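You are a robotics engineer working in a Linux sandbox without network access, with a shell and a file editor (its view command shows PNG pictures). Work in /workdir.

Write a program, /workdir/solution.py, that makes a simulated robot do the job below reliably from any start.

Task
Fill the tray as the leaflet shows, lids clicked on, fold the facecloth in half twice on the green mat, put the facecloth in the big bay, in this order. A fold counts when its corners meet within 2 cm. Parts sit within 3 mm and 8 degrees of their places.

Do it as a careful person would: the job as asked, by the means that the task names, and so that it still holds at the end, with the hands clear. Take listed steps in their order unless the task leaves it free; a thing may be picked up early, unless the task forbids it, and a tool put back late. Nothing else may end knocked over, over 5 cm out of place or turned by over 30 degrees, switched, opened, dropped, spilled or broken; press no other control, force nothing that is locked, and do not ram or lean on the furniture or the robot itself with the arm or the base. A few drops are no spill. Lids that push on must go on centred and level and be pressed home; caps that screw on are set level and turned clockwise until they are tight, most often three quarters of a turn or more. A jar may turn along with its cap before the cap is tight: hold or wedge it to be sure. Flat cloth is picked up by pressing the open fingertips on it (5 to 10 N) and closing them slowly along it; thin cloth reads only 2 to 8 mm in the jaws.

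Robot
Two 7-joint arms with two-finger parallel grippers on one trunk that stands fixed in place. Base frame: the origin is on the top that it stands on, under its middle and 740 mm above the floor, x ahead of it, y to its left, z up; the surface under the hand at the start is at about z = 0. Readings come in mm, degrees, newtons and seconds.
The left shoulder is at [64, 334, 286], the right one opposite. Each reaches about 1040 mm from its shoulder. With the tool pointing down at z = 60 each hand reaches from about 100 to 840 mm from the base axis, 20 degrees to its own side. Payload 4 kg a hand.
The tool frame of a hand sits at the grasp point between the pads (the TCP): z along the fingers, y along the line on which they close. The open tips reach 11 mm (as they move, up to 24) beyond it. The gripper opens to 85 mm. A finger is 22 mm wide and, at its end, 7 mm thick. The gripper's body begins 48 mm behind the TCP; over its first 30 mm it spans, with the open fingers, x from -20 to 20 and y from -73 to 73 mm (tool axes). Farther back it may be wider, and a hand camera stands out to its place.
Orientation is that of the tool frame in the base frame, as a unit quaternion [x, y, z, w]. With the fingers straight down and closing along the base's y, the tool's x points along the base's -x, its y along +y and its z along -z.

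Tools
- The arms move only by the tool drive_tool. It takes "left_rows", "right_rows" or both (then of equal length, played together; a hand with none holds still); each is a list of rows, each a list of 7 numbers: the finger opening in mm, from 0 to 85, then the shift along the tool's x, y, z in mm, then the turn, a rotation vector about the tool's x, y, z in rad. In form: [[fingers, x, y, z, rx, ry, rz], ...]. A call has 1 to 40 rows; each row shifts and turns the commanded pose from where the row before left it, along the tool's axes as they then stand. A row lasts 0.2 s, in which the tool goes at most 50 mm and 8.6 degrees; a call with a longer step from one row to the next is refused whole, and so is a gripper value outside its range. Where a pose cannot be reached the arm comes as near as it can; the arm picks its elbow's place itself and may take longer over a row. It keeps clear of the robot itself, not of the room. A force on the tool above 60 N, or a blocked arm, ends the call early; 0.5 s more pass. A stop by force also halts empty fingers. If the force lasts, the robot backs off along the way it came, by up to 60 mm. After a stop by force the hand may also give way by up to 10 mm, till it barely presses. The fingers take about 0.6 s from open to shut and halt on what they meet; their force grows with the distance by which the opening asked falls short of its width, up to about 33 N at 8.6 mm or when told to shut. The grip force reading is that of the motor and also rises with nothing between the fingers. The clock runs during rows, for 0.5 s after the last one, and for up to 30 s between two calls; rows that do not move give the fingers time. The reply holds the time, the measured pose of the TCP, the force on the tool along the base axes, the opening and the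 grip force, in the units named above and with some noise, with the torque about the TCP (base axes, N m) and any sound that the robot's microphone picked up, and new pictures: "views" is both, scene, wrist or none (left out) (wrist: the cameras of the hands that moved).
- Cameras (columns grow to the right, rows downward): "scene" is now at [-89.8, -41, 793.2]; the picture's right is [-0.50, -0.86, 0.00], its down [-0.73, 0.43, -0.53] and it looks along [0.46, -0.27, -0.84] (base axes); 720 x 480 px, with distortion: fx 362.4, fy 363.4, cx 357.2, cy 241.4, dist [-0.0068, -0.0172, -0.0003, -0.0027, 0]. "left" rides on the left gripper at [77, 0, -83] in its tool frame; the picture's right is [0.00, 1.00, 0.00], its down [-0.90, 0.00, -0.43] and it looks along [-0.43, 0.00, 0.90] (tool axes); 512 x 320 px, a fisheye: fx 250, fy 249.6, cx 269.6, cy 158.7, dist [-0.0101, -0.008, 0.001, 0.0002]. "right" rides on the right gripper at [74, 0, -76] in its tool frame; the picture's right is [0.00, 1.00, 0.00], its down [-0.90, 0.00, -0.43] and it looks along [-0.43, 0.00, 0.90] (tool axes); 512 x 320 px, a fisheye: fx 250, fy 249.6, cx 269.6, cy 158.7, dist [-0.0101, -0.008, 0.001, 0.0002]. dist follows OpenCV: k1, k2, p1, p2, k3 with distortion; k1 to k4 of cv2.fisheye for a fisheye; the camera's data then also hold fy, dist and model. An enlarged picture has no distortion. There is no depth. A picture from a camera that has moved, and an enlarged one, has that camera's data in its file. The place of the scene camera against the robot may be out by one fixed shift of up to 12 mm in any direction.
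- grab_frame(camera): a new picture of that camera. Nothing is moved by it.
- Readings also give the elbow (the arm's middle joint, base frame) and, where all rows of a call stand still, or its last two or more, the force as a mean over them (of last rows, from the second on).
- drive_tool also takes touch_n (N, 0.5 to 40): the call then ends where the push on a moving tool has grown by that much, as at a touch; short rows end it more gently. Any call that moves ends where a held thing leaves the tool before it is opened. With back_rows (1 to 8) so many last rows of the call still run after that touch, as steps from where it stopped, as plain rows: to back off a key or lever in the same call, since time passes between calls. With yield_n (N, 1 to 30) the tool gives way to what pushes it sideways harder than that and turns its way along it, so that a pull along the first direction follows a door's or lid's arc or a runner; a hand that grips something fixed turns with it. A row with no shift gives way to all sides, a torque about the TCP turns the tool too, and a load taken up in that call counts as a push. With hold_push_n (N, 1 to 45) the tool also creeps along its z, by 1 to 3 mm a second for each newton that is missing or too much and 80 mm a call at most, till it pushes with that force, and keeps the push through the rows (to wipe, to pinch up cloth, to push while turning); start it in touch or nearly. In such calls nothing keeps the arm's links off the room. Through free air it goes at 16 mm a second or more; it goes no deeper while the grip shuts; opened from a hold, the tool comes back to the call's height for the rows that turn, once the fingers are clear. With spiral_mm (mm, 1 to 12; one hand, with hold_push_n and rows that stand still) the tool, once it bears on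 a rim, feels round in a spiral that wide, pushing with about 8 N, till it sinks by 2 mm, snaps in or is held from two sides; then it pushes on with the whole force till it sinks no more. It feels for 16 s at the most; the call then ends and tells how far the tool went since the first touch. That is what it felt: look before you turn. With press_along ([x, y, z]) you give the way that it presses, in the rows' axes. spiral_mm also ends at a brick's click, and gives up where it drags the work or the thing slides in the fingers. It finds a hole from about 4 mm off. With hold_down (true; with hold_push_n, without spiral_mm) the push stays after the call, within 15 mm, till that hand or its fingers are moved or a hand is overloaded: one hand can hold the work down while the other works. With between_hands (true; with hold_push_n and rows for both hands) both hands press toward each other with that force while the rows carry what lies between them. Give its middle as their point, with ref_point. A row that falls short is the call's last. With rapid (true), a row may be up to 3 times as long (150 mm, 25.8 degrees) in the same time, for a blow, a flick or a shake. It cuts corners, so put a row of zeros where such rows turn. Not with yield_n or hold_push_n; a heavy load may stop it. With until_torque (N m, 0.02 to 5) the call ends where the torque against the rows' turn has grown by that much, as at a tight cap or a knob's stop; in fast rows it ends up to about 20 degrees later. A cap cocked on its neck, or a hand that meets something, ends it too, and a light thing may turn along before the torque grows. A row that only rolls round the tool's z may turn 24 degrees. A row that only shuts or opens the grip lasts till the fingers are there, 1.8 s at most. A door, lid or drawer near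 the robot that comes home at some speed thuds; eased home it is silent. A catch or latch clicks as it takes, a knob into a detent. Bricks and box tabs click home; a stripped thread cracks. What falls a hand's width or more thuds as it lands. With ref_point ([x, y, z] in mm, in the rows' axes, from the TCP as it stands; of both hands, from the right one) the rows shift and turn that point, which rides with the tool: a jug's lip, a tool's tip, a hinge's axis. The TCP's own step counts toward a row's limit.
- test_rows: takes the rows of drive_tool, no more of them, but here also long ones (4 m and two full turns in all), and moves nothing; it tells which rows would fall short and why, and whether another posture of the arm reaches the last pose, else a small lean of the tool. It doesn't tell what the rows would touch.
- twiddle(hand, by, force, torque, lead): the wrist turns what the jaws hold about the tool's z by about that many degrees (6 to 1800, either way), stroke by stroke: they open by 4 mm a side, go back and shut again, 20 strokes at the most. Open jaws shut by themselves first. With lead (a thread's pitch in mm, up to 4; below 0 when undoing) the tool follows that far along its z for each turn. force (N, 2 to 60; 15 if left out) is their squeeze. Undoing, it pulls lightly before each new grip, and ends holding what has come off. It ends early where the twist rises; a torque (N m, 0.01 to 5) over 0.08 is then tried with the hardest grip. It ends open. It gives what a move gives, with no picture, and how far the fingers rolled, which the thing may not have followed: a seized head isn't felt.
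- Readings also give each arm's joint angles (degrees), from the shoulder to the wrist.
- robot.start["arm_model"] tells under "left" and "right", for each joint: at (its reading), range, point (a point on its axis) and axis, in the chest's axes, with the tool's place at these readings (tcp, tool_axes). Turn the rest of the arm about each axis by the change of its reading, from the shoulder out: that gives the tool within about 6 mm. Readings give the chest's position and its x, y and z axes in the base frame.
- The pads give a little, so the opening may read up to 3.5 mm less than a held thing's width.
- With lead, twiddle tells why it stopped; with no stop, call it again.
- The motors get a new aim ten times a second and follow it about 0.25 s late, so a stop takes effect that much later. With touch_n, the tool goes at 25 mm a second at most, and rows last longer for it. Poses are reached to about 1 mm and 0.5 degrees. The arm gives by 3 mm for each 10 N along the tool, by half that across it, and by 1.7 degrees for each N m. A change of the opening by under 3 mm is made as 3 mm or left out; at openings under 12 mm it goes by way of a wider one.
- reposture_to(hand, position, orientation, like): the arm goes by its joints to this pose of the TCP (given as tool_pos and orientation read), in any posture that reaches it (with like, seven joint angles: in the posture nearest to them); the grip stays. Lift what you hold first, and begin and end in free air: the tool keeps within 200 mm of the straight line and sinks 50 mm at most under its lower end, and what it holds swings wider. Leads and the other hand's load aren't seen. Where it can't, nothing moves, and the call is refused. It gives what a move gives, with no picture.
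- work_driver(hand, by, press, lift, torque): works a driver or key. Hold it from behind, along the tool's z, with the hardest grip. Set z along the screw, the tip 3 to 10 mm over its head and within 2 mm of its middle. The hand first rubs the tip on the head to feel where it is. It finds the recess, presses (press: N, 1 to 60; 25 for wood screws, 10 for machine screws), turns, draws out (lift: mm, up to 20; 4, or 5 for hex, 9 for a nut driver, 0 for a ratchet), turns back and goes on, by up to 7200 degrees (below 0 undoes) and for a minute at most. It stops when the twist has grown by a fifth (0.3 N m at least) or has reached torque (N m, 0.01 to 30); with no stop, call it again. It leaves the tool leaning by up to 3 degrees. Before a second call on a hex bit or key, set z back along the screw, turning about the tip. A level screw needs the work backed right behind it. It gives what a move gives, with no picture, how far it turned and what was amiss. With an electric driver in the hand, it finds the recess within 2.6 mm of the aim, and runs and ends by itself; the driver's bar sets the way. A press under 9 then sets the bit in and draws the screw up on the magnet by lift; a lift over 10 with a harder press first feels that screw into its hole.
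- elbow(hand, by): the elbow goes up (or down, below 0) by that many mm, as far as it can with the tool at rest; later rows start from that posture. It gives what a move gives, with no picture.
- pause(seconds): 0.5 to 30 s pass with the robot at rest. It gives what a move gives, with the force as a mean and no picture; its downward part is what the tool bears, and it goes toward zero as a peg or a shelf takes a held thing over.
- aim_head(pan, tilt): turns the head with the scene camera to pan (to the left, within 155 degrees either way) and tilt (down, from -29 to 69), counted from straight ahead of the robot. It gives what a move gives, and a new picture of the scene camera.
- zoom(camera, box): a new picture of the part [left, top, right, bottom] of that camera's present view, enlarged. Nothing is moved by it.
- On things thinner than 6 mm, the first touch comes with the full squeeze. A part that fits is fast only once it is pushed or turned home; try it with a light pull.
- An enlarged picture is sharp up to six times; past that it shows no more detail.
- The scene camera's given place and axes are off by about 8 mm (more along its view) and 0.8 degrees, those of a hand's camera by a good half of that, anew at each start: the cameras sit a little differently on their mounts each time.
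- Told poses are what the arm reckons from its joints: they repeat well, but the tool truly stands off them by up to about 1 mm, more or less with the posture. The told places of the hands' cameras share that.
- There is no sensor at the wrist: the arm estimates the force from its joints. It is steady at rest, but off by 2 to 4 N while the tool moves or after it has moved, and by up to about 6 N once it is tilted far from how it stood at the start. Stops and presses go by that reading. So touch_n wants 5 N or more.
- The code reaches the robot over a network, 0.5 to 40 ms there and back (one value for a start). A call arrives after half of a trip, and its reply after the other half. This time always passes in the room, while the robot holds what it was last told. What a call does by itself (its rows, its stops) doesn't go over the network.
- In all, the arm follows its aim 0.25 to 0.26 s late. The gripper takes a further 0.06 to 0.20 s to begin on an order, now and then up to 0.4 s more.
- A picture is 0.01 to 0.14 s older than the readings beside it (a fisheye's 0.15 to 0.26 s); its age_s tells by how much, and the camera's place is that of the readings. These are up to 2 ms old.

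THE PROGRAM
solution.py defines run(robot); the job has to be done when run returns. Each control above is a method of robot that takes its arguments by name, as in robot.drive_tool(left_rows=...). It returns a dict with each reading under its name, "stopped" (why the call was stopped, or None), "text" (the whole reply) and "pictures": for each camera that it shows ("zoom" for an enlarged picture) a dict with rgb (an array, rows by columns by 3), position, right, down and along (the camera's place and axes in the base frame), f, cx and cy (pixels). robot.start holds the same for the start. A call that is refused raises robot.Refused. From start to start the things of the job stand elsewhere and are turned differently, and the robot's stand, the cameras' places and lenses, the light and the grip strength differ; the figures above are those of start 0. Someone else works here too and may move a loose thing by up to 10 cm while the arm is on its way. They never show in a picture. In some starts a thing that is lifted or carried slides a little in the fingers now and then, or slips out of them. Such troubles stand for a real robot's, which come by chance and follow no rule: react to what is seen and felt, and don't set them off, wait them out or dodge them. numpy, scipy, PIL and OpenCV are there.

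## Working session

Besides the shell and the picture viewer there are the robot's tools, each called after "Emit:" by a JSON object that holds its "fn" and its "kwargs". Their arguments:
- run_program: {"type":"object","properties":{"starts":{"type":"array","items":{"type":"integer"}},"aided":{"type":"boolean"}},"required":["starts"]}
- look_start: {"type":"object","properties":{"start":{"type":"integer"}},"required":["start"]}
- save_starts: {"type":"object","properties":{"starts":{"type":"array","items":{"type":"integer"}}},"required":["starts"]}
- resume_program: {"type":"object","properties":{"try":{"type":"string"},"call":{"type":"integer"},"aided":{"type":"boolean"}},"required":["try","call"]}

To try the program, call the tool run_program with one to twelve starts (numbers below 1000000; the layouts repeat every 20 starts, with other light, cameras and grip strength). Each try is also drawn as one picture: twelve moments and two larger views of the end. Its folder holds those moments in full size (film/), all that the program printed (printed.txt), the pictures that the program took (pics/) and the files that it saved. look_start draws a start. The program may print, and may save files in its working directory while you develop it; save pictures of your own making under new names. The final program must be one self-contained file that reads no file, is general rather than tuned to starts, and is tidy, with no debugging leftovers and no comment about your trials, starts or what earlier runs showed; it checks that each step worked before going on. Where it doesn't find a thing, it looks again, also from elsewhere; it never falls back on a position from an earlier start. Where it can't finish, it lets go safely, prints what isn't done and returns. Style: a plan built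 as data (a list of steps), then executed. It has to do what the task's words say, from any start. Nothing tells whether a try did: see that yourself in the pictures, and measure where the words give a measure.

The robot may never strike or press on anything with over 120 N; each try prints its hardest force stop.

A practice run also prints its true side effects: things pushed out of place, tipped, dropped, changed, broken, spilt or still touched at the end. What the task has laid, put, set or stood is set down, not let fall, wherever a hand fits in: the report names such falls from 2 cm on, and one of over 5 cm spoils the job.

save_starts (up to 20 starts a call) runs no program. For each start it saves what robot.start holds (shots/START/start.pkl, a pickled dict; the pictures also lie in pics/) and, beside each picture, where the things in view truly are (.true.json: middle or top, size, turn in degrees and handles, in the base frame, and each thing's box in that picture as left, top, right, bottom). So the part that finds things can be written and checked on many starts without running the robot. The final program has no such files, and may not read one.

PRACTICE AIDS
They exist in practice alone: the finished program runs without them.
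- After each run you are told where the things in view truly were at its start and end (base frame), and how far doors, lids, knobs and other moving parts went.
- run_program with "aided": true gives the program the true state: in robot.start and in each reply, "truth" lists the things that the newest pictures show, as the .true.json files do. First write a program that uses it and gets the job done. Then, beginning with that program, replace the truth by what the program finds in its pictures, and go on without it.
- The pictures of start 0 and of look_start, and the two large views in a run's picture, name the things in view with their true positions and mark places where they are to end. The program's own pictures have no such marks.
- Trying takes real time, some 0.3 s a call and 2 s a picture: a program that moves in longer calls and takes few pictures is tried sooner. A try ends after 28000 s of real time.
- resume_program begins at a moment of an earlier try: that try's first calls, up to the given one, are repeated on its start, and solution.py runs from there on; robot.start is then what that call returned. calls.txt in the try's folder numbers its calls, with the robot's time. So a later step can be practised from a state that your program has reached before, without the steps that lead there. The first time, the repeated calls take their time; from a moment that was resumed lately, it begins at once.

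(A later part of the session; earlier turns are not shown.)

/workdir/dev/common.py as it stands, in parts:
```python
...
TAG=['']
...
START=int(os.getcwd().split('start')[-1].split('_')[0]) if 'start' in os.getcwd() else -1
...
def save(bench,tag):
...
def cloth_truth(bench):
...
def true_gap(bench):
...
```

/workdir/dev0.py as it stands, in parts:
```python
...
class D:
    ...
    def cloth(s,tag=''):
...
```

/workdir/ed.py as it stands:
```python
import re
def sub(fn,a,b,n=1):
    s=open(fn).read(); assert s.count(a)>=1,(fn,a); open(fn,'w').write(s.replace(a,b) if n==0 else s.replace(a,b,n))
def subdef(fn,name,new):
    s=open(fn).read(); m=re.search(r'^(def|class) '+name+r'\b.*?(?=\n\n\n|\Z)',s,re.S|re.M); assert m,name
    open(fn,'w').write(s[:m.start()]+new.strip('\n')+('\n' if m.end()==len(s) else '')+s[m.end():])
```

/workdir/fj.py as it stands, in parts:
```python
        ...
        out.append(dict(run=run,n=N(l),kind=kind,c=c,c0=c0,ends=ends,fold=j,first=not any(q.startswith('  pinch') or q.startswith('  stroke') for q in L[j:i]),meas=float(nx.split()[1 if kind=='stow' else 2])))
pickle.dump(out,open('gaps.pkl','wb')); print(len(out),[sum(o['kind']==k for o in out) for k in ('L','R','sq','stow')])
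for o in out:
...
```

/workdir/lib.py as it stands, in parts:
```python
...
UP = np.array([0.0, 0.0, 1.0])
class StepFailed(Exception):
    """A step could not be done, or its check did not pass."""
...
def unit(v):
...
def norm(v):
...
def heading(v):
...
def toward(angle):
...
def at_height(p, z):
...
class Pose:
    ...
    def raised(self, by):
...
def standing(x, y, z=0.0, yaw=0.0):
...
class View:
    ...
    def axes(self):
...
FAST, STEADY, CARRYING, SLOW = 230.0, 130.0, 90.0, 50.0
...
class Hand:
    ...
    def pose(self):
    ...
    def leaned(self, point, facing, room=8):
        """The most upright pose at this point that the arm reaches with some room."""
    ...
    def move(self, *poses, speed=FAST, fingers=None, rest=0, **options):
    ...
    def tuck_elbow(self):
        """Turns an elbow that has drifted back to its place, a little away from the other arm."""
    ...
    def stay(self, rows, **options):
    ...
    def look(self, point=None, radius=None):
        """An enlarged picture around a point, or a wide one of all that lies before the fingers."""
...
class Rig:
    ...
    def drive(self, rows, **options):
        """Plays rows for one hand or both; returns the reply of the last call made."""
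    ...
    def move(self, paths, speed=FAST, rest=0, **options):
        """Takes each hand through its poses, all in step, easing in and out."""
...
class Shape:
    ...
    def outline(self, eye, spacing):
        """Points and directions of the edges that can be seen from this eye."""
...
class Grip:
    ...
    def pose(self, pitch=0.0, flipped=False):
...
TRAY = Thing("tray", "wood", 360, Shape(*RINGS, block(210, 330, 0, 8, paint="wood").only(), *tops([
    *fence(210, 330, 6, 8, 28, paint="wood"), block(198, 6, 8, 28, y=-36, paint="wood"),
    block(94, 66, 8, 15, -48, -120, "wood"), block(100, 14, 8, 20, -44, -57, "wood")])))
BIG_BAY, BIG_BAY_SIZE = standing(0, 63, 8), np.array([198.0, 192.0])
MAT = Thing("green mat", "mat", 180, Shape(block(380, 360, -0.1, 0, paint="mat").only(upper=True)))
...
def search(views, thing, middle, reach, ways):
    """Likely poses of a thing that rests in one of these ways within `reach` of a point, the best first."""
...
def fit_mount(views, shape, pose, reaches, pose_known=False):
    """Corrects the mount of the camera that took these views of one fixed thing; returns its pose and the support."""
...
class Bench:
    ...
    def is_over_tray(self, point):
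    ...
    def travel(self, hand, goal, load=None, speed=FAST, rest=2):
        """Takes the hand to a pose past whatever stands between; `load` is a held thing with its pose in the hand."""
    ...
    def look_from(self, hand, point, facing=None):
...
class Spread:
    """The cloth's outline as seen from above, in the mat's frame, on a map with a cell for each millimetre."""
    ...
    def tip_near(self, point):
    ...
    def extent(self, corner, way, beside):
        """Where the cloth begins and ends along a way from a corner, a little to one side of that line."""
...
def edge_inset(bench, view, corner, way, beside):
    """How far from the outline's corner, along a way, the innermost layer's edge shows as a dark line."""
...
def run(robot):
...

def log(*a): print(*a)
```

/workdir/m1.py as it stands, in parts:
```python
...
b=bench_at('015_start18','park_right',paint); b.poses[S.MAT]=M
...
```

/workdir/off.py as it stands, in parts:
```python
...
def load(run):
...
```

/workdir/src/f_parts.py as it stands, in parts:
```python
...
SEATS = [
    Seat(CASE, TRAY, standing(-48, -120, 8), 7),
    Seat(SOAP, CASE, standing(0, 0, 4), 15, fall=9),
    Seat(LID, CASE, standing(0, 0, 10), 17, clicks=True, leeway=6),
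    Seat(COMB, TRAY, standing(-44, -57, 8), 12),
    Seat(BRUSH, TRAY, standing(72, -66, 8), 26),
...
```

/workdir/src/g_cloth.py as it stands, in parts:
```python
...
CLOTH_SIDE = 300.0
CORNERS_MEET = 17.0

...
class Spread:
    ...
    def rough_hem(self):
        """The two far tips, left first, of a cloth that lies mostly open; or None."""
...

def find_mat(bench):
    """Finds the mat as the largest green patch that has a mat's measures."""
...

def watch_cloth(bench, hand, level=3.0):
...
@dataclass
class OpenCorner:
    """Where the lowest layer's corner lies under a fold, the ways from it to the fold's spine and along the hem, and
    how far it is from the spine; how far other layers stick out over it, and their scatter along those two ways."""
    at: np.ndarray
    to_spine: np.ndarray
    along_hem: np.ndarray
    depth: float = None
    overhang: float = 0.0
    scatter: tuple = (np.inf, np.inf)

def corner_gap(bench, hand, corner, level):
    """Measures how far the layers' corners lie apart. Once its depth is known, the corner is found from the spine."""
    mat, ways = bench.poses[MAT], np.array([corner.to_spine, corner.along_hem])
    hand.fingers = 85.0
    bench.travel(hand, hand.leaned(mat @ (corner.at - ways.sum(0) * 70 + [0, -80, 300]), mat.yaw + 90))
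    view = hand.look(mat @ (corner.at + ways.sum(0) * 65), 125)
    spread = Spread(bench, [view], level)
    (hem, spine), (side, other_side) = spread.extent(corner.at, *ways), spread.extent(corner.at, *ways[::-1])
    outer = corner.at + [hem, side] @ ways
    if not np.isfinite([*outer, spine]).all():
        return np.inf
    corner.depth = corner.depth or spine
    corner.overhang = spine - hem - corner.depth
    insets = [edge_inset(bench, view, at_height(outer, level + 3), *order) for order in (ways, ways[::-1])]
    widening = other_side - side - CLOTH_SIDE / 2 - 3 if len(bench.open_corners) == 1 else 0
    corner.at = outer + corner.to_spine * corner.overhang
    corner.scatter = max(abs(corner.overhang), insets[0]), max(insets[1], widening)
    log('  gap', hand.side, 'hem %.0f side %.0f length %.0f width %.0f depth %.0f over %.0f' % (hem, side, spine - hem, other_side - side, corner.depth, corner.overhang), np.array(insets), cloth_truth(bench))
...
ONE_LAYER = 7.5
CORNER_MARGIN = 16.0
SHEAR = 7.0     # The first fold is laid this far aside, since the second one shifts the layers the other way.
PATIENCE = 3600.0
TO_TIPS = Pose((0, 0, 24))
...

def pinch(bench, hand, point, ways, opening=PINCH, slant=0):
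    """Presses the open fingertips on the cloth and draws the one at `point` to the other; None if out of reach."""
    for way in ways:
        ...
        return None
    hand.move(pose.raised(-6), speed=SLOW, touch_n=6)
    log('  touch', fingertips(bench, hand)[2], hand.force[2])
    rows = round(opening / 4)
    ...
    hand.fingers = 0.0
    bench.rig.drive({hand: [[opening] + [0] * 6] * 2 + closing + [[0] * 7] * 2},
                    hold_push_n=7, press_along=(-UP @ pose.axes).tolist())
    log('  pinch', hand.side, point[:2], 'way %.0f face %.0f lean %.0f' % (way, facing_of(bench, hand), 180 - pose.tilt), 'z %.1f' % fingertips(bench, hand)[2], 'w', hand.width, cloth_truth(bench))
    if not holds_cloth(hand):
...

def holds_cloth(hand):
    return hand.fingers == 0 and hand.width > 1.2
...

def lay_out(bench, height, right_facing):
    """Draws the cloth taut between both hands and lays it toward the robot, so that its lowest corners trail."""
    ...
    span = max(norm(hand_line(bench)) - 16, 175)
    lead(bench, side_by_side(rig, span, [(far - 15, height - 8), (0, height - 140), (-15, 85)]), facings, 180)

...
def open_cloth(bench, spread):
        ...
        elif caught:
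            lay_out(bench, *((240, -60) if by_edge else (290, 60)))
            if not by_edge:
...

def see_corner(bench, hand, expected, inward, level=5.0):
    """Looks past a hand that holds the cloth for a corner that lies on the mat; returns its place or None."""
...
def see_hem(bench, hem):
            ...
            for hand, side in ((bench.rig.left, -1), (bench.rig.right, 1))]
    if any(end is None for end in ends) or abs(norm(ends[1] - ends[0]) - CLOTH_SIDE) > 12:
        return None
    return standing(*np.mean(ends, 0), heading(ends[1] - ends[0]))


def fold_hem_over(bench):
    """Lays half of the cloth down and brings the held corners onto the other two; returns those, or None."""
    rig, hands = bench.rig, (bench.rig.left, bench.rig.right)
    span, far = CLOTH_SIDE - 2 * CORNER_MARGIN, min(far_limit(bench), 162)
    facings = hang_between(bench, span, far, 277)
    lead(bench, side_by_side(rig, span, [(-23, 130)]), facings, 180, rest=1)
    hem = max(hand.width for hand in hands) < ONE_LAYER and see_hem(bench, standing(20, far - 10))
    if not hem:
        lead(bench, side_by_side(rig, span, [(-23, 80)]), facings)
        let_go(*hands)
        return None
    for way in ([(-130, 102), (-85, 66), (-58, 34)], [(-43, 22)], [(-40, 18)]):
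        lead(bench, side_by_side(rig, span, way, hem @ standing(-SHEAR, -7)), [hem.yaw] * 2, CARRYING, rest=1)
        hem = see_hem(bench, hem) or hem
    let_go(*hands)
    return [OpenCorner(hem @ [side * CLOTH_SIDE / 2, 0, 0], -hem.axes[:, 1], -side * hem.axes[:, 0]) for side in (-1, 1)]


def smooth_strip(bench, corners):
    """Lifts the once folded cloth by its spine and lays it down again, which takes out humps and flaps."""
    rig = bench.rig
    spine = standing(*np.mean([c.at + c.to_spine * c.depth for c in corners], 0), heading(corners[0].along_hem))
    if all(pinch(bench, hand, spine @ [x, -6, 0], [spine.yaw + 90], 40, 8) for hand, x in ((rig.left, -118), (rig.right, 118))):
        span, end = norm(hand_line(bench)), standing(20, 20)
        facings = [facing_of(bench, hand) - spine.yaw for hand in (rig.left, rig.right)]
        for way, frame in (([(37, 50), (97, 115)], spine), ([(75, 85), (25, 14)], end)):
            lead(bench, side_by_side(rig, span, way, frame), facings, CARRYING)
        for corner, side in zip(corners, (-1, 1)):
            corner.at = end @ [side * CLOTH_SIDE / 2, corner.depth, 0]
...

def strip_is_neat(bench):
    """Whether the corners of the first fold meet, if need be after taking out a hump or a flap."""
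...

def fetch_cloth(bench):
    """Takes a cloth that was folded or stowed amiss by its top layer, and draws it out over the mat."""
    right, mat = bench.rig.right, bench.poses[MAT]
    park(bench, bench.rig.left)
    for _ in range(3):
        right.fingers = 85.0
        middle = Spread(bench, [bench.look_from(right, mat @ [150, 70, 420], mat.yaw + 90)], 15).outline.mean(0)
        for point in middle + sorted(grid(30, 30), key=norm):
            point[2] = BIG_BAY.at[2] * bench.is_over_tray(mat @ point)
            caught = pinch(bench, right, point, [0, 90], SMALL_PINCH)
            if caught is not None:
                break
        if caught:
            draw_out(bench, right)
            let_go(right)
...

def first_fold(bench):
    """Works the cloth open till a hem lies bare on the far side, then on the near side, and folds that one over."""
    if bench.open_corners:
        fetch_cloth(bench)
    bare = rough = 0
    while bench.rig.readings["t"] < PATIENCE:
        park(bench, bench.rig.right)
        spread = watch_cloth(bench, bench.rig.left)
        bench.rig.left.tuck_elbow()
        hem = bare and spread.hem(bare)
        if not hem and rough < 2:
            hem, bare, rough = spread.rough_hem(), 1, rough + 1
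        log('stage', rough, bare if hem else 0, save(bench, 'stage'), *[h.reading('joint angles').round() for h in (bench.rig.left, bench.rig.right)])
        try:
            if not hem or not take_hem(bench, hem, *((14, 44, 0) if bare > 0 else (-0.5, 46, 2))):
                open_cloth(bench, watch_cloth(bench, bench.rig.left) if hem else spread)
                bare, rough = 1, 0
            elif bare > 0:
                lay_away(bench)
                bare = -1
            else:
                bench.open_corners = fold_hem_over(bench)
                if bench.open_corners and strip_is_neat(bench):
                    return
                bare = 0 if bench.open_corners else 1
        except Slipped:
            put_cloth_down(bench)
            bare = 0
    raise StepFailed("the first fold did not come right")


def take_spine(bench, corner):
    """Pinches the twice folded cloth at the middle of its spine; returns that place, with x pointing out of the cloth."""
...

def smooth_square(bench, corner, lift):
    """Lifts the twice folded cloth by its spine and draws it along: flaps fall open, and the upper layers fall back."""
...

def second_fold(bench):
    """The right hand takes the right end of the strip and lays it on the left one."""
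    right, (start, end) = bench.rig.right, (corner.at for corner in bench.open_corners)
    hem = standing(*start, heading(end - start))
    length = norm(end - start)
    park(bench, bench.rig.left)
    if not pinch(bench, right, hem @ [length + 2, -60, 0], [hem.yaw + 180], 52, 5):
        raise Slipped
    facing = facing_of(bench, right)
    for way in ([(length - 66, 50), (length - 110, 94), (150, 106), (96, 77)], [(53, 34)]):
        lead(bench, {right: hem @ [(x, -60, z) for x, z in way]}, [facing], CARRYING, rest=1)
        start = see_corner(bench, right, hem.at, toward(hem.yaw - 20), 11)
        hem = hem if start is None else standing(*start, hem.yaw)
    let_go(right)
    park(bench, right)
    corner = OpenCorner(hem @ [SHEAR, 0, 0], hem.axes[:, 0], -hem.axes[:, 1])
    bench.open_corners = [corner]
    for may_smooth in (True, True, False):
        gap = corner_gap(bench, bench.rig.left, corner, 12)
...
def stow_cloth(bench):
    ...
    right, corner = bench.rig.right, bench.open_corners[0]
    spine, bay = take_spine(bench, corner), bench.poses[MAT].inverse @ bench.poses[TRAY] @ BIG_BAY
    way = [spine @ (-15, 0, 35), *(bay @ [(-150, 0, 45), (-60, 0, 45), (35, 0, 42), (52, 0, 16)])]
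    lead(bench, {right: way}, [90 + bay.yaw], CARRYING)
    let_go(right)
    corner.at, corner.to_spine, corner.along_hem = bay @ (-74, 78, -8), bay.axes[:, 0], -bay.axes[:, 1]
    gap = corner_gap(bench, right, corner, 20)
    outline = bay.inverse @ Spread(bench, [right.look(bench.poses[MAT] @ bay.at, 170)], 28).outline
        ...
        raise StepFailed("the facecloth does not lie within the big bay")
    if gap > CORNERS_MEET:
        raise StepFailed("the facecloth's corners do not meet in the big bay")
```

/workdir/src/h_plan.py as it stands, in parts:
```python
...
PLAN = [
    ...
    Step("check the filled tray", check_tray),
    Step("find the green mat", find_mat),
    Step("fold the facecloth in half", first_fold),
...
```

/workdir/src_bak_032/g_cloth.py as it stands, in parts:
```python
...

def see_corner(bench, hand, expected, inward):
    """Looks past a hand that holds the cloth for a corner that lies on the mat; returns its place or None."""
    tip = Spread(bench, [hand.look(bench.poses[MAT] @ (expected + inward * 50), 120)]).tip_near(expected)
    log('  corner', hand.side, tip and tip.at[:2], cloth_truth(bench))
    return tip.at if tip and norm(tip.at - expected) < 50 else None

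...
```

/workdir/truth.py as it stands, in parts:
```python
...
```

```bash
cd /workdir; cat > fl.py <<'EOF'
"""left camera: errors at the hem and in the overview, for several calibrations"""
from t9 import *
import re,pickle
def T(l):
    m=re.search(r'T(\[\[.*?\]\])',l); return np.array(eval(m[1]),float) if m else None
N=lambda l:int(re.search(r' n(\d+)',l)[1])
E=[]
for f in sorted(sum((glob.glob(f'runs/{r}*/log.txt') for r in sys.argv[1:]),[])):
    L=[l for l in open(f).read().split('\n') if not l.startswith('   lines')]; run=f.split('/')[1]
    I=[i for i,l in enumerate(L) if l.startswith('  gap left') and L[i-1].startswith('  corner right') and L[i-2].startswith('  corner left')]
    if not I: continue
    i=I[0]; V=load(run); vs={v.n:v for v in V}; b=bench_at(run,'stage'); lv=[v for v in V if v.side=='left']
    g=re.findall(r'\b[lr](\d):(\d+)',L[i-1]); tl,tr=int(g[0][0]),int(g[1][0]); bl=(2*tl-tr)%4
    s=max(k for k in range(i) if L[k].startswith('  see')); m=lv[0].mount; m0=m.copy(); e=[]; ms=[]
    for views in (None,lv[:5]):
        m[:]=m0
        if views: fit_mount(views,TRAY.shape,b.poses[TRAY],(6,4,3,2,1,1),True)
        t=T(L[i-8]); e+=list((Spread(b,[vs[N(L[i-8])]],5).tip_near(t[bl]*[1,1,0]).at-t[bl])[:2])
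        t=T(L[s]); sp=Spread(b,[vs[N(L[s])]],3)
        for k in (tl,tr): e+=list((sp.tip_near(t[k]*[1,1,0]).at-t[k])[:2])
        ms.append(m.round(1))
    E.append(e); print(run[9:],np.array(e).round().astype(int),ms[1]-ms[0])
E=np.array(E); print(np.median(E,0).round(1),'\n',np.clip(E-np.median(E,0),-7,7).std(0).round(1))
EOF
time python3 fl.py 034 035
```

```text
157 [  5 -60  -4   0  -5   1   4 -60  -2   1   1  -2] [ 0.   1.5 -5.1  0.   0.3  0.4]
158 [ 2 -2  0 -3  7 -2  2 -3  0 -3  5 -1] [ 0.1 -0.4  1.   0.1 -0.  -0.1]
161 [-4 -2  1 -4  7 -2 -2 -3  0 -4  2 -1] [ 0.  -0.6  3.9  0.  -0.3 -0.1]
162 [-4  0 -3 -4 -1 -5 -4  1 -1 -3  2 -3] [ 0.  -0.4 -3.2  0.   0.2 -0.2]
163 [ 3 -2  1 -4  5 -1  3 -3  0 -3  2 -1] [-0.1 -0.7  2.7  0.  -0.2 -0.1]
168 [ 1  3 -4  2  0  3  0  4 -4  0  1 -2] [ 0.   1.2 -0.2 -0.2  0.   0.6]
169 [-4  3 -3 -4  1 -4 -4  3 -2 -3  3 -2] [ 0.1 -0.3 -2.1  0.1  0.1 -0.1]
171 [  6 -53  -3   2  -1   4   4 -53  -4   0  -1  -1] [ 1.   1.3  1.3 -0.2 -0.2  0.6]
172 [-1  5 -3  0 -1  0 -3  5 -2 -1  1 -1] [ 0.1  0.9 -1.3  0.   0.1  0.1]
173 [-2  1 -2 -1  3 -2 -2  1 -1 -1  5 -1] [ 0.5  0.3 -1.1  0.1  0.   0. ]
174 [-1  1 -1 -1  8 -1 -1  0 -1 -1  6 -2] [ 0.   0.1  1.8  0.  -0.2  0.1]
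175 [-6  0 -3 -6  2 -7 -5  1 -3 -4  3 -4] [-0.1 -1.1 -1.9  0.1  0.1 -0.4]
176 [-2 -1 -2 -5  1 -4 -2 -1 -2 -3  1 -2] [ 0.1 -0.3 -0.7  0.1  0.  -0.3]
177 [-2  3 -2  0  0  0 -3  3 -2 -1  0 -1] [-0.1  0.5 -0.4  0.   0.   0.1]
179 [-1  0  2 -1  7  0  0 -1  0 -3  2  0] [-0.2 -0.6  4.7  0.  -0.3 -0.1]
180 [-4 -3  0 -3  1 -4 -4 -4  0 -2  1  0] [ 0.6 -0.7 -0.5  0.1  0.  -0.3]
181 [-3  4 -5 -1  3  1 -3  3 -4 -1  3  1] [0.5 0.3 0.  0.  0.  0.1]
183 [-2 -2 -4 -6 -3 -4 -1 -2 -2 -4  1  0] [ 0.8 -2.  -4.5  0.   0.3 -0.4]
[-1.9  0.3 -2.5 -2.   1.  -1.5 -2.4 -0.4 -1.7 -2.3  1.8 -1. ] 
 [3.  3.2 2.  2.4 3.4 2.8 2.8 3.6 1.4 1.5 1.7 1.1]
real	0m26.026s
user	0m32.524s
sys	0m1.307s
```

```bash
cd /workdir; cat > fm.py <<'EOF'
from t9 import *
import pickle
G=pickle.load(open('gaps.pkl','rb')); last=None; out=[]; seen=set()
for o in G:
    key=(o['run'],o['fold'],o['kind'])
    if key in seen or (o['kind'] in 'LR' and not o['first']): continue
    seen.add(key)
    if o['run']!=last:
        last=o['run']; V=load(last); vs={v.n:v for v in V}; b=bench_at(last,'stage'); lv=[v for v in V if v.side=='left']
        if not last.startswith('032'): fit_mount(lv[:5],TRAY.shape,b.poses[TRAY],(6,4,3,2,1,1),True)
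        else:
            k=next(i for i,v in enumerate(lv) if 'mat' in v.tag); fit_mount(lv[k-1:k+2],TRAY.shape,b.poses[TRAY],(6,4,3,2,1,1),True)
    c,c0=o['c'],o['c0']; x=unit((c0[3]-c0[0])*[1,1,0]) if o['kind']!='stow' else toward(0); y=np.cross(UP,x)
    ways,level,at={'L':((-y,x),6,c[0]),'R':((-y,-x),6,c[3]),'sq':((x,-y),12,c[0]),'stow':((x,-y),20,c[0])}[o['kind']]
    ways=np.array(ways); at=at*[1,1,0]; v=vs[o['n']]; sp=Spread(b,[v],level)
    (hem,spine),(side,other)=sp.extent(at,*ways),sp.extent(at,*ways[::-1]); outer=at+[hem,side]@ways
    ins=[edge_inset(b,v,at_height(outer,level+3),*w) for w in (ways,ways[::-1])] if np.isfinite(outer).all() else [np.nan]*2
    out.append(dict(o,rel=(c-at)@ways.T,hem=hem,side=side,length=spine-hem,width=other-side,ins=ins))
pickle.dump(out,open('gaps2.pkl','wb'))
EOF
sed -i 's/^def log(\*a): print(\*a)/def log(*a): pass/' lib.py; time python3 fm.py
cat > fn.py <<'EOF'
import pickle,numpy as np,itertools,sys
G=pickle.load(open('gaps2.pkl','rb'))
for kind in sys.argv[1:]:
    for o in G:
        if o['kind']!=kind: continue
        r=o['rel']; use={'L':[0,1],'R':[3,2]}.get(kind,[0,1,2,3]); mp=max(np.linalg.norm(r[a]-r[b]) for a,b in itertools.combinations(use,2))
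        print(kind,o['run'][9:],' '.join('%3.0f,%3.0f'%tuple(r[k]) for k in use[1:]),'max %2.0f | hem %3.0f side %3.0f len %3.0f wid %3.0f ins %2.0f %2.0f'%(mp,o['hem'],o['side'],o['length'],o['width'],*o['ins']))
EOF
python3 fn.py sq stow
```

```text
sq 132  -0, -1 -20, 11  -6,  7 max 23 | hem -20 side  -4 len 165 wid 166 ins 16  8
sq 135  -9, 12 -10, 26  -4, 22 max 28 | hem  -9 side  -1 len 158 wid 172 ins  6 20
sq 136  -0, -5 -11, -6  -2, -1 max 13 | hem -11 side  -7 len 160 wid 158 ins 10  4
sq 138  -7,  9 -15, 24  -3, 15 max 28 | hem -13 side  -1 len 159 wid 174 ins 11 14
sq 140   2, -3 -12,  2  15, -9 max 29 | hem  -8 side  -8 len 165 wid 159 ins 21  0
sq 140   1,  5 -13,  9   2, 15 max 16 | hem -11 side  -2 len 164 wid 164 ins 14 14
sq 142  -3,  5  -7, -5   6, -1 max 14 | hem  -7 side  -6 len 157 wid 156 ins 12  4
sq 143  -4,  6  -7, 18   4, 13 max 19 | hem  -5 side  -2 len 154 wid 172 ins 10 14
sq 144  -5, -2 -17, -4  -5,  1 max 17 | hem -15 side  -4 len 162 wid 157 ins 12  4
sq 145  -4,-16   2,-26  17,-25 max 30 | hem  -4 side -30 len 161 wid 166 ins 22  4
sq 146   0, -9  -6,-17  14,-15 max 21 | hem  -5 side -20 len 160 wid 161 ins 18  4
sq 148  -3, -6 -10,-12   9, -7 max 20 | hem  -8 side -14 len 162 wid 158 ins 17  5
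sq 149   2, -6 -10, -7  12, -3 max 22 | hem  -6 side -11 len 162 wid 157 ins 20  8
sq 150  -6, 69  -4, 20  45,-49 max 128 | hem  -0 side -22 len 160 wid 163 ins 16  0
sq 151  -5, -6  30,-18  63, -9 max 68 | hem  -2 side -11 len 150 wid 154 ins 79  0
sq 152  -7, -6  -4, -7   7, -5 max 14 | hem  -4 side -10 len 153 wid 159 ins 12  4
sq 153  -3, -7  -9,-14  10,-11 max 19 | hem  -7 side -16 len 160 wid 160 ins 16  4
sq 154  -0,-10  -6,-15  14,-11 max 20 | hem  -2 side -18 len 158 wid 159 ins 18  5
sq 155  -1, -6 -15, -5   7, -6 max 22 | hem -13 side -10 len 166 wid 154 ins 21  4
sq 157  -5, -1 -17, -1  -8,  0 max 17 | hem -18 side  -2 len 162 wid 155 ins  8  0
sq 158  -8,  5 -15, -2  -2, -2 max 15 | hem -13 side  -1 len 160 wid 154 ins 13  0
sq 161 -11,  8 -16,  7 -11,  8 max 17 | hem -15 side   1 len 159 wid 161 ins  6  4
sq 162  -5,  5   2, -2  12,  0 max 18 | hem  -4 side   1 len 155 wid 157 ins 16  0
sq 163  -8,  6 -10,  4   7,  4 max 17 | hem  -7 side   1 len 154 wid 159 ins 16  0
sq 169   1, 54  14,  3  20,  3 max 54 | hem  -1 side  -1 len 159 wid 154 ins 22  0
sq 172  -4,  7 -15, 14   0,  8 max 21 | hem -14 side  -2 len 162 wid 170 ins 14  6
sq 173  -7,  5  -5,  6   7,  2 max 14 | hem  -6 side  -3 len 157 wid 162 ins 16  4
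sq 177  -5, 11 -15,  8  -6,  4 max 17 | hem -16 side  -1 len 162 wid 163 ins  9  2
sq 180 -10, 12  -9, 22   0, 11 max 24 | hem -10 side   0 len 159 wid 172 ins 11 10
sq 181  -6,  3  -2,  4   8, -0 max 14 | hem  -6 side  -3 len 156 wid 159 ins 11  0
stow 132   4, -3  -4,  9  14, -3 max 22 | hem  -2 side  -3 len 160 wid 147 ins 19  0
stow 136  -1, -5  -7, -4   7,  0 max 15 | hem  -7 side  -4 len 158 wid 153 ins 14  4
stow 142  -2,  2  -2, -4  12, -3 max 15 | hem  -6 side  -3 len 156 wid 150 ins 16 -3
stow 143   1,  5  -1, 21  12, 15 max 21 | hem  -7 side   4 len 158 wid 167 ins 18  4
stow 144  -3, -1  -8,  0   6,  4 max 15 | hem  -7 side   0 len 156 wid 151 ins 14  2
stow 145   5,-15  15,-22  35,-17 max 39 | hem  -5 side -14 len 138 wid 152 ins 33  0
stow 146   0, -9   1,-17  22,-14 max 26 | hem  -2 side -15 len 160 wid 152 ins 22  0
stow 148   0, -5   0, -8  19, -8 max 21 | hem  -3 side  -5 len 158 wid 149 ins 18  0
stow 149   4, -6  -7, -8  21, -5 max 28 | hem  -7 side  -7 len 163 wid 152 ins 25  0
stow 150   6, 70   1, 27  37,-48 max 122 | hem  12 side -35 len 150 wid 173 ins 16  0
stow 151  -3, -6 -13, -5   2, -2 max 15 | hem -14 side  -4 len 163 wid 152 ins 14  4
stow 152   3, -6   5, -5  20, -6 max 21 | hem  -2 side  -5 len 157 wid 153 ins 21  0
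stow 153  -1, -7  -1,-12  16, -4 max 19 | hem  -3 side -10 len 156 wid 152 ins 16  4
stow 154   1,-10   1,-14  20, -7 max 21 | hem  -3 side -13 len 158 wid 152 ins 20  4
stow 155   5, -8 -11, -6  17, -8 max 28 | hem  -8 side  -8 len 164 wid 153 ins 26  0
stow 157   0,  3  -8,  3   7, -1 max 16 | hem  -6 side   0 len 160 wid 154 ins 14  0
stow 158  -3,  3  -6, -4  11, -7 max 17 | hem  -8 side  -5 len 159 wid 154 ins 16  0
stow 161  -7,  6 -13,  6  -1,  7 max 14 | hem -15 side   1 len 159 wid 157 ins 11  3
stow 162  -1,  5  15, -3  30, -6 max 33 | hem   1 side  -3 len 162 wid 154 ins 29  0
stow 163  -1,  2  -1,  0  19, -5 max 21 | hem  -5 side  -2 len 159 wid 151 ins 20  0
stow 169   4, 58  19,  9  26,  7 max 58 | hem  -1 side   0 len 162 wid 151 ins 28  4
stow 181   0,  3   7,  8  20,  3 max 20 | hem  -3 side   2 len 156 wid 156 ins 20  0
real	1m13.460s
user	1m23.798s
sys	0m1.826s
```

```bash
cd /workdir; cat > a.py <<'EOF'
import pickle,numpy as np,itertools,sys
G=pickle.load(open('gaps2.pkl','rb'))
for kind in ('L','R','sq','stow'):
    out=[]
    for o in G:
        if o['kind']!=kind: continue
        r=o['rel']; use={'L':[0,1],'R':[3,2]}.get(kind,[0,1,2,3]); mp=max(np.linalg.norm(r[a]-r[b]) for a,b in itertools.combinations(use,2))
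        over=-o['hem']; i0,i1=o['ins']; across=max(-o['side']-1 if kind!='stow' else 0,i1,o['width']-152 if kind in('sq','stow') else 0)
        g=max(np.hypot(i0+1,5),np.hypot(max(over,i0-over),across))
        out.append((round(mp),round(g) if np.isfinite(g) else 999))
    print(kind,' '.join('%d/%d'%p for p in sorted(out)))
EOF
python3 a.py
```

```text
L 2/5 4/5 5/6 6/5 6/6 6/7 7/6 7/6 7/7 7/7 7/8 8/6 8/8 8/8 8/9 9/9 9/9 10/9 10/9 11/7 11/9 11/12 12/11 13/9 13/10 14/10 14/14 15/14 16/14 17/13 17/14 18/15 18/16 18/16 18/17 18/18 18/18 20/16 20/17 21/19 22/21 25/20 25/28 29/25 31/20 50/68 57/67 57/72 70/71 73/76
R 8/6 9/5 9/5 9/6 9/7 9/7 10/7 10/7 10/8 10/9 10/10 11/7 11/8 11/8 11/9 11/9 11/10 11/11 12/7 12/9 13/5 13/8 13/9 13/10 13/10 13/10 13/11 13/12 14/10 14/12 15/10 15/12 15/12 16/12 16/13 16/13 16/16 17/12 17/13 17/14 17/16 18/14 18/15 18/16 19/15 20/17 22/18 32/34 57/64 58/67 63/34
sq 13/13 14/13 14/14 14/14 14/18 15/15 16/18 17/16 17/18 17/18 17/18 17/20 18/18 19/17 19/21 20/19 20/23 21/23 21/24 22/21 22/23 23/24 24/22 28/22 28/26 29/23 30/34 54/23 68/80 128/26
stow 14/16 15/15 15/16 15/16 15/18 16/15 17/18 19/18 20/22 21/20 21/20 21/21 21/22 21/23 22/21 26/23 28/26 28/27 33/30 39/34 58/30 122/35
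```

```bash
cd /workdir; cat > a.py <<'EOF'
from ed import *
import re
F='src/g_cloth.py'
def drop(name):
    s=open(F).read(); m=re.search(r'^(def|class) '+name+r'\b.*?\n\n\n',s,re.S|re.M); open(F,'w').write(s[:m.start()]+s[m.end():])
sub(F,'CORNERS_MEET = 17.0','STRIP_GAP, SQUARE_GAP = 15.5, 18.7     # The most that corners may seem apart after the first and the second fold.')
sub(F,'def find_mat(bench):','''def refit_left_camera(bench):
    """Corrects the left camera's mount for the ways in which it will look at the cloth."""
    hand, tray = bench.rig.left, bench.poses[TRAY]
    views = [hand.look(tray.at, 260)]
    views += [bench.look_from(hand, tray @ point, tray.yaw + facing)
              for point, facing in (([-170, 60, 130], 0), ([-300, 70, 390], 90))]
    log('before', hand.mount)
    fit_mount(views, TRAY.shape, tray, (6, 4, 3, 2, 1, 1), True)
    log('refit', hand.mount)


def find_mat(bench):''')
subdef(F,'OpenCorner','''class OpenCorner:
    """Where the lowest layer's corner lies under a fold, the ways from it to the fold's spine and along the hem, how
    far it is from the spine, and where the outline of all layers has its corner."""
    at: np.ndarray
    to_spine: np.ndarray
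    along_hem: np.ndarray
    depth: float = None
    outer: np.ndarray = None''')
subdef(F,'corner_gap','''def corner_gap(bench, hand, corner, level):
    """Measures how far the layers' corners lie apart. Once its depth is known, the lowest is found from the spine."""
    mat, ways = bench.poses[MAT], np.array([corner.to_spine, corner.along_hem])
    hand.fingers = 85.0
    bench.travel(hand, hand.leaned(mat @ (corner.at - ways.sum(0) * 70 + [0, -80, 300]), mat.yaw + 90))
    view = hand.look(mat @ (corner.at + ways.sum(0) * 65), 125)
    spread = Spread(bench, [view], level)
    (hem, spine), (side, other_side) = spread.extent(corner.at, *ways), spread.extent(corner.at, *ways[::-1])
    if not np.isfinite([hem, spine, side]).all():
        return np.inf
    corner.outer = corner.at + [hem, side] @ ways
    overhang, overhang_aside = (spine - hem - corner.depth, 0) if corner.depth else (-hem, -side - 1)
    corner.depth = spine
    inset, inset_aside = (edge_inset(bench, view, corner.outer + UP * (level + 3), *order) for order in (ways, ways[::-1]))
    widening = other_side - side - CLOTH_SIDE / 2 - 2 if len(bench.open_corners) == 1 else 0
    log('  gap', hand.side, 'hem %.0f side %.0f length %.0f width %.0f depth %.0f over %.0f' % (hem, side, spine - hem, other_side - side, corner.depth, overhang), np.array([inset, inset_aside]), cloth_truth(bench))
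    return max(np.hypot(inset + 1, 5), np.hypot(max(overhang, inset - overhang), max(overhang_aside, inset_aside, widening)))''')
sub(F,'SHEAR = 7.0 ','SHEAR = 8.0 ')
sub(F,'PATIENCE = 3600.0','PATIENCE = 3000.0')
sub(F,'''def pinch(bench, hand, point, ways, opening=PINCH, slant=0):
    """Presses the open fingertips on the cloth and draws the one at `point` to the other; None if out of reach."""''','''def pinch(bench, hand, point, ways, opening=PINCH, slant=0, press=True):
    """Sets the open fingertips on the cloth and draws the one at `point` to the other; None if out of reach."""''')
sub(F,'''    hand.move(pose.raised(-6), speed=SLOW, touch_n=6)
    log('  touch\'''','''    hand.move(pose.raised(-6 if press else 0), speed=SLOW, touch_n=6)
    log('  touch\'''')
sub(F,'''    bench.rig.drive({hand: [[opening] + [0] * 6] * 2 + closing + [[0] * 7] * 2},
                    hold_push_n=7, press_along=(-UP @ pose.axes).tolist())
''','''    pressing = dict(hold_push_n=7, press_along=(-UP @ pose.axes).tolist()) if press else {}
    bench.rig.drive({hand: [[opening] + [0] * 6] * 2 + closing + [[0] * 7] * 2}, **pressing)
''')
sub(F,'''def holds_cloth(hand):''','''def pinch_top_layer(bench, hand, point, layers):
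    """Closes the fingers ever lower on a stack of layers that rests at this point, till they catch the top one."""
    heights = np.linspace(4.8 * layers, 2.2 * layers, 4)
    return any(pinch(bench, hand, point + UP * height, [90, 0], SMALL_PINCH, press=False) for height in heights)


def holds_cloth(hand):''')
sub(F,'''    lead(bench, side_by_side(rig, span, [(far - 15, height - 8), (0, height - 140), (-15, 85)]), facings, 180)''',
'''    lead(bench, side_by_side(rig, span, [(far - 15, height - 8), (near + 15, height - 140), (near, 85)]), facings, 180)''')
sub(F,'def lay_out(bench, height, right_facing):','def lay_out(bench, height, near, right_facing):')
sub(F,'*((240, -60) if by_edge else (290, 60))','*((240, 0, -60) if by_edge else (290, -15, 60))')
sub(F,'''    if any(end is None for end in ends) or abs(norm(ends[1] - ends[0]) - CLOTH_SIDE) > 12:
        return None
    return standing(*np.mean(ends, 0), heading(ends[1] - ends[0]))''','''    if any(end is None for end in ends) or not -12 < norm(ends[1] - ends[0]) - CLOTH_SIDE < 20:
        return None
    return standing(*ends[1], heading(ends[1] - ends[0])) @ standing(-CLOTH_SIDE / 2, 0)''')
drop('smooth_strip'); drop('strip_is_neat'); drop('smooth_square'); drop('take_spine')
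subdef(F,'see_corner','''def see_corner(bench, hand, expected, inward):
    """Looks past a hand that holds the cloth for a corner that lies on the mat; returns its place or None."""
    tip = Spread(bench, [hand.look(bench.poses[MAT] @ (expected + inward * 50), 120)], 5).tip_near(expected)
    log('  corner', hand.side, tip and tip.at[:2], cloth_truth(bench))
    return tip.at if tip and norm(tip.at - expected) < 50 else None''')
subdef(F,'fold_hem_over','''def fold_hem_over(bench):
    """Lays half of the cloth down and brings the held corners onto the other two; tells whether they meet.
    If they do not, the far hem is left bare."""
    rig, hands = bench.rig, (bench.rig.left, bench.rig.right)
    span, far = CLOTH_SIDE - 2 * CORNER_MARGIN, min(far_limit(bench), 162)
    facings = hang_between(bench, span, far, 281)
    lead(bench, side_by_side(rig, span, [(-26, 132)]), facings, 180, rest=1)
    hem = max(hand.width for hand in hands) < ONE_LAYER + 1.5 and see_hem(bench, standing(20, far - 10))
    if not hem:
        lead(bench, side_by_side(rig, span, [(-23, 80)]), facings)
        let_go(*hands)
        return False
    for way in ([(-135, 105), (-88, 68), (-58, 36)], [(-40, 23)], [(-36, 18)]):
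        lead(bench, side_by_side(rig, span, way, hem @ standing(-SHEAR, 0)), [hem.yaw] * 2, CARRYING, rest=1)
        hem = see_hem(bench, hem) or hem
    let_go(*hands)
    bench.open_corners = [OpenCorner(hem @ [side * CLOTH_SIDE / 2, 0, 0], -hem.axes[:, 1], -side * hem.axes[:, 0])
                          for side in (-1, 1)]
    gap = max(corner_gap(bench, *pair, 6) for pair in zip(hands, bench.open_corners))
    log('GAP', 6, gap, true_gap(bench))
    if gap < STRIP_GAP:
        return True
    bench.open_corners = []
    park(bench, rig.right)
    if pinch_top_layer(bench, rig.left, hem @ [0, -70, 0], 2):
        lead(bench, {rig.left: hem @ [(0, -90, 75), (0, -150, 95), (0, -180, 75)]}, [facing_of(bench, rig.left)], CARRYING)
        let_go(rig.left)
    return False''')
subdef(F,'fetch_cloth','''def fetch_cloth(bench):
    """Takes a cloth that was folded or stowed amiss by its top layer, and draws it out over the mat."""
    right, mat = bench.rig.right, bench.poses[MAT]
    park(bench, bench.rig.left)
    for aside in ([0, 10, 0], [20, -15, 0], [-20, -15, 0], [40, 10, 0]):
        right.fingers = 85.0
        point = Spread(bench, [bench.look_from(right, mat @ [150, 70, 420], mat.yaw + 90)], 15).outline.mean(0) + aside
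        if pinch_top_layer(bench, right, at_height(point, BIG_BAY.at[2] * bench.is_over_tray(mat @ point)), 4):
            with contextlib.suppress(Slipped):
                draw_out(bench, right)
                bench.open_corners = []
            let_go(right)
        if not bench.open_corners:
            return''')
subdef(F,'first_fold','''def first_fold(bench):
    """Works the cloth open till a hem lies bare on the far side, then on the near side, and folds that one over."""
    if bench.open_corners:
        fetch_cloth(bench)
    bare = setbacks = 0
    while bench.rig.readings["t"] < PATIENCE:
        park(bench, bench.rig.right)
        spread = watch_cloth(bench, bench.rig.left)
        bench.rig.left.tuck_elbow()
        hem = bare and spread.hem(bare)
        if not hem:
            hem, bare, setbacks = spread.rough_hem(), 1, setbacks + 1
        hem = setbacks < 3 and hem
        log('stage', setbacks, bare if hem else 0, save(bench, 'stage'), bench.rig.readings['t'])
        try:
            if not hem or not take_hem(bench, hem, *((14, 44, 0) if bare > 0 else (-3, 42, 3))):
                open_cloth(bench, watch_cloth(bench, bench.rig.left) if hem else spread)
                bare, setbacks = 1, 0
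            elif bare > 0:
                lay_away(bench)
                bare = -1
            elif fold_hem_over(bench):
                return
            else:
                bare, setbacks = 1, setbacks + 1
        except Slipped:
            put_cloth_down(bench)
            bare = 0
    raise StepFailed("the first fold did not come right")''')
subdef(F,'second_fold','''def second_fold(bench):
    """The right hand takes the right end of the strip and lays it on the left one."""
    right, (start, end) = bench.rig.right, bench.open_corners
    hem = standing(*start.at, heading(start.along_hem))
    left_end, right_end = (hem.inverse @ [start.outer, end.outer])[:, 0]
    park(bench, bench.rig.left)
    if not pinch(bench, right, hem @ [right_end + 3, -60, 0], [hem.yaw + 180], 48, 5):
        raise Slipped
    way = [(right_end - 66, 50), (right_end - 110, 94), (left_end + 148, 107), (left_end + 92, 78), (left_end + 48, 34)]
    lead(bench, {right: hem @ [(x, -59, z) for x, z in way]}, [facing_of(bench, right)], CARRYING, rest=2)
    log('  tip', fingertips(bench, right))
    let_go(right)
    park(bench, right)
    bench.open_corners = [OpenCorner(hem @ [5, 0, 0], hem.axes[:, 0], -hem.axes[:, 1])]
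    gap = corner_gap(bench, bench.rig.left, bench.open_corners[0], 12)
    log('GAP', 12, gap, true_gap(bench))
    if gap > SQUARE_GAP:
        raise StepFailed("the corners of the second fold do not meet")''')
sub(F,'''    spine, bay = take_spine(bench, corner), bench.poses[MAT].inverse @ bench.poses[TRAY] @ BIG_BAY
''','''    bay = bench.poses[MAT].inverse @ bench.poses[TRAY] @ BIG_BAY
    spine = standing(*corner.at, heading(corner.to_spine)) @ standing(corner.depth, -76)
    park(bench, bench.rig.left)
    if not pinch(bench, right, spine @ [8, 0, 0], [spine.yaw + 180], 46, 12):
        raise Slipped
''')
sub(F,'''    corner.at, corner.to_spine, corner.along_hem = bay @ (-74, 78, -8), bay.axes[:, 0], -bay.axes[:, 1]
    gap = corner_gap(bench, right, corner, 20)''','''    gap = corner_gap(bench, right, OpenCorner(bay @ (-74, 78, -8), bay.axes[:, 0], -bay.axes[:, 1], corner.depth + 2), 20)''')
sub(F,'if gap > CORNERS_MEET:','if gap > SQUARE_GAP:')
sub('src/h_plan.py','''    Step("find the green mat", find_mat),''','''    Step("set the left camera for the cloth", refit_left_camera),
    Step("find the green mat", find_mat),''')
EOF
python3 a.py; cat > dev/e21.py <<'EOF'

CAP[0]=2500
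_run=run
PLAN[:]=[s for s in PLAN if 'in its place' not in s.name and 'parts' not in s.name]
PLAN+=PLAN[-5:]
SEATS.clear()
_gap=corner_gap
FORCE=[START%4==0]
def corner_gap(bench,hand,corner,level):
    g=_gap(bench,hand,corner,level)
    if level==6 and hand.side=='right' and FORCE[0]: FORCE[0]=False; return g+100
    return g
def run(robot):
    first=dict(robot.start); first['pictures']={k:{a:b for a,b in p.items() if a!='rgb'} for k,p in first['pictures'].items()}
    pickle.dump(first,open('first.pkl','wb'))
    try: _run(robot)
    except Exception: log(traceback.format_exc()[-500:])
EOF
python3 build.py; python3 lint.py; python3 lint.py -u; python3 build.py dev/e21.py; cat m1.py | head -40; grep -n "def check_tray" -A22 src/f_parts.py
```

```text
unused local picture camera_axes
unused local point leaned
unused local facing leaned
unused local first drive
unused local length fence
unused local width fence
unused local wall fence
unused local z0 fence
unused local z1 fence
unused local x fence
unused local y fence
unused local paint fence
unused local points hides
unused local eye hides
unused local skin hides
unused local points distance
unused local pose alike
unused local image gradients
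unused local gx edge_maps
unused local gy edge_maps
unused local rest turned_ways
unused local views climb
unused local screens climb
unused local middle climb
unused local g genexpr
unused local base slopes_of
unused local blur solve_scans
unused local slide refine
unused local change lambda
unused local shape fit_mount
unused local relief plan_route
unused local without others
unused local tolerance spot
unused local facing_change survey
unused local hand survey
unused local tray survey
unused local middle find_parts
unused local is_free likeliest_fallen
unused local hand find_again
unused local view keep_track
unused local place goals
unused local views measure
unused local play measure
unused local pose measure
unused local thing both_look
unused local pose both_look
unused local spare both_look
unused local hidden_by track_tray
unused local reply slide_in
unused local aside extent
unused local facing holding_pose
unused local ways holding_pose
unused local step pinch
unused local height let_go
unused local bench back_away
unused local span side_by_side
unused local way side_by_side
unused local frame side_by_side
unused local side side_by_side
unused local span hang_between
unused local shift put_cloth_down
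unused local hem see_hem
unused {'run', 'optimize'}
unused methods ['force', 'box']
long [707, 858, 866, 902, 925, 1099, 1101, 1358, 1389, 1451, 1464, 1806, 1952, 1954, 2095, 2125, 2179, 2280, 2360]
from mock import *
import time
M=S.standing(173,-251,0,-45); stage=[0]
def paint():
    n=S.NCALL[0]
    import traceback; st=[f.name for f in traceback.extract_stack()]
    r=S.rectangle(-100,50,0,140,3) if n<40 else S.rectangle(-130,170,10,160,3)
    if 'corner_gap' in st and 'second_fold' in st: r=S.rectangle(-130,20,10,160,3)
    if 'corner_gap' in st and 'stow_cloth' in st: r=S.rectangle(255,405,-15,135,3)
    return [M@r]
b=bench_at('015_start18','park_right',paint); b.poses[S.MAT]=M
def sm1(b): S.smooth_strip(b,b.open_corners)
def sm2(b): S.smooth_square(b,b.open_corners[0],36)
for f in (S.first_fold,sm1,S.second_fold,sm2,S.stow_cloth): S.TAG[0]=f.__name__; f(b); print(f.__name__,S.NCALL,b.rig.readings['t'],time.time()-S.T0)
b.rig.right.fingers=0; b.rig.right.stay(1); S.put_cloth_down(b)
385:def check_tray(bench):
386-    """Looks down on the tray: where it stands now, and whether all that was seated in it is still there."""
387-    hand, tray = bench.rig.right, bench.poses[TRAY]
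388-    hand.fingers = 85.0
389-    views = [bench.look_from(hand, tray @ [x, y, LOOKOUT_HEIGHT], tray.yaw + facing)
390-             for x, y, facing in ((20, -90, -50), (40, 0, 40))]
391-    if not bench.spot(views, TRAY, tray.at, 130, turned_ways(TRAY, Pose(), tray.yaw - 25, tray.yaw + 25)):
392-        raise StepFailed("the tray was not found again")
393-    for seat in SEATS:
394-        log('  check', seat.part.name, *[match([v], seat.part, bench.poses[seat.part], grid(4, 2), 2, bench.others(seat.part, TRAY)).max() for v in views])
395-        if all(has_left(bench, view, seat.part) for view in views):
396-            raise StepFailed(f"the {seat.part.name} has left its place")
397-
398-
399-SEATS = [
400-    Seat(CASE, TRAY, standing(-48, -120, 8), 7),
401-    Seat(SOAP, CASE, standing(0, 0, 4), 15, fall=9),
402-    Seat(LID, CASE, standing(0, 0, 10), 17, clicks=True, leeway=6),
403-    Seat(COMB, TRAY, standing(-44, -57, 8), 12),
404-    Seat(BRUSH, TRAY, standing(72, -66, 8), 26),
405-    Seat(BRUSH_CAP, BRUSH, standing(0, 0, 60), 59, clicks=True, leeway=6),
406-    Seat(TUBE, TRAY, standing(72, -132, 8), 14),
407-    Seat(BALM, TRAY, standing(30, -100, 8), 12),
```

```bash
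cd /workdir; python3 - <<'EOF'
s=open('m1.py').read()
s=s[:s.index('def sm1')]+'''
def refit(b):
    m=b.rig.left.mount.copy(); S.refit_left_camera(b); b.rig.left.mount[:]=m
S.FORCE[0]=True
for f in (refit,S.first_fold,S.second_fold,S.stow_cloth,S.fetch_cloth):
    S.TAG[0]=f.__name__
    try: f(b)
    except S.StepFailed as e: print('failed',e)
    print(f.__name__,S.NCALL,b.rig.readings['t'],time.time()-S.T0)
b.rig.right.fingers=0; b.rig.right.stay(1); S.put_cloth_down(b)
'''
open('m1.py','w').write(s)
EOF
timeout 400 python3 m1.py 2>&1 | tail -14 | cut -c1-200; grep -n "chdir\|log.txt" mock.py
```

```text
refit [5] 9.600000000000001 0.595496416091919
first_fold [180] 340.2999999999997 10.55713701248169
second_fold [193] 366.4999999999998 11.095940113067627
failed the facecloth does not lie within the big bay
stow_cloth [205] 390.5999999999998 11.740087270736694
fetch_cloth [216] 412.89999999999975 12.140991926193237
4:os.makedirs('/tmp/mock_start2',exist_ok=True); os.chdir('/tmp/mock_start2')
```

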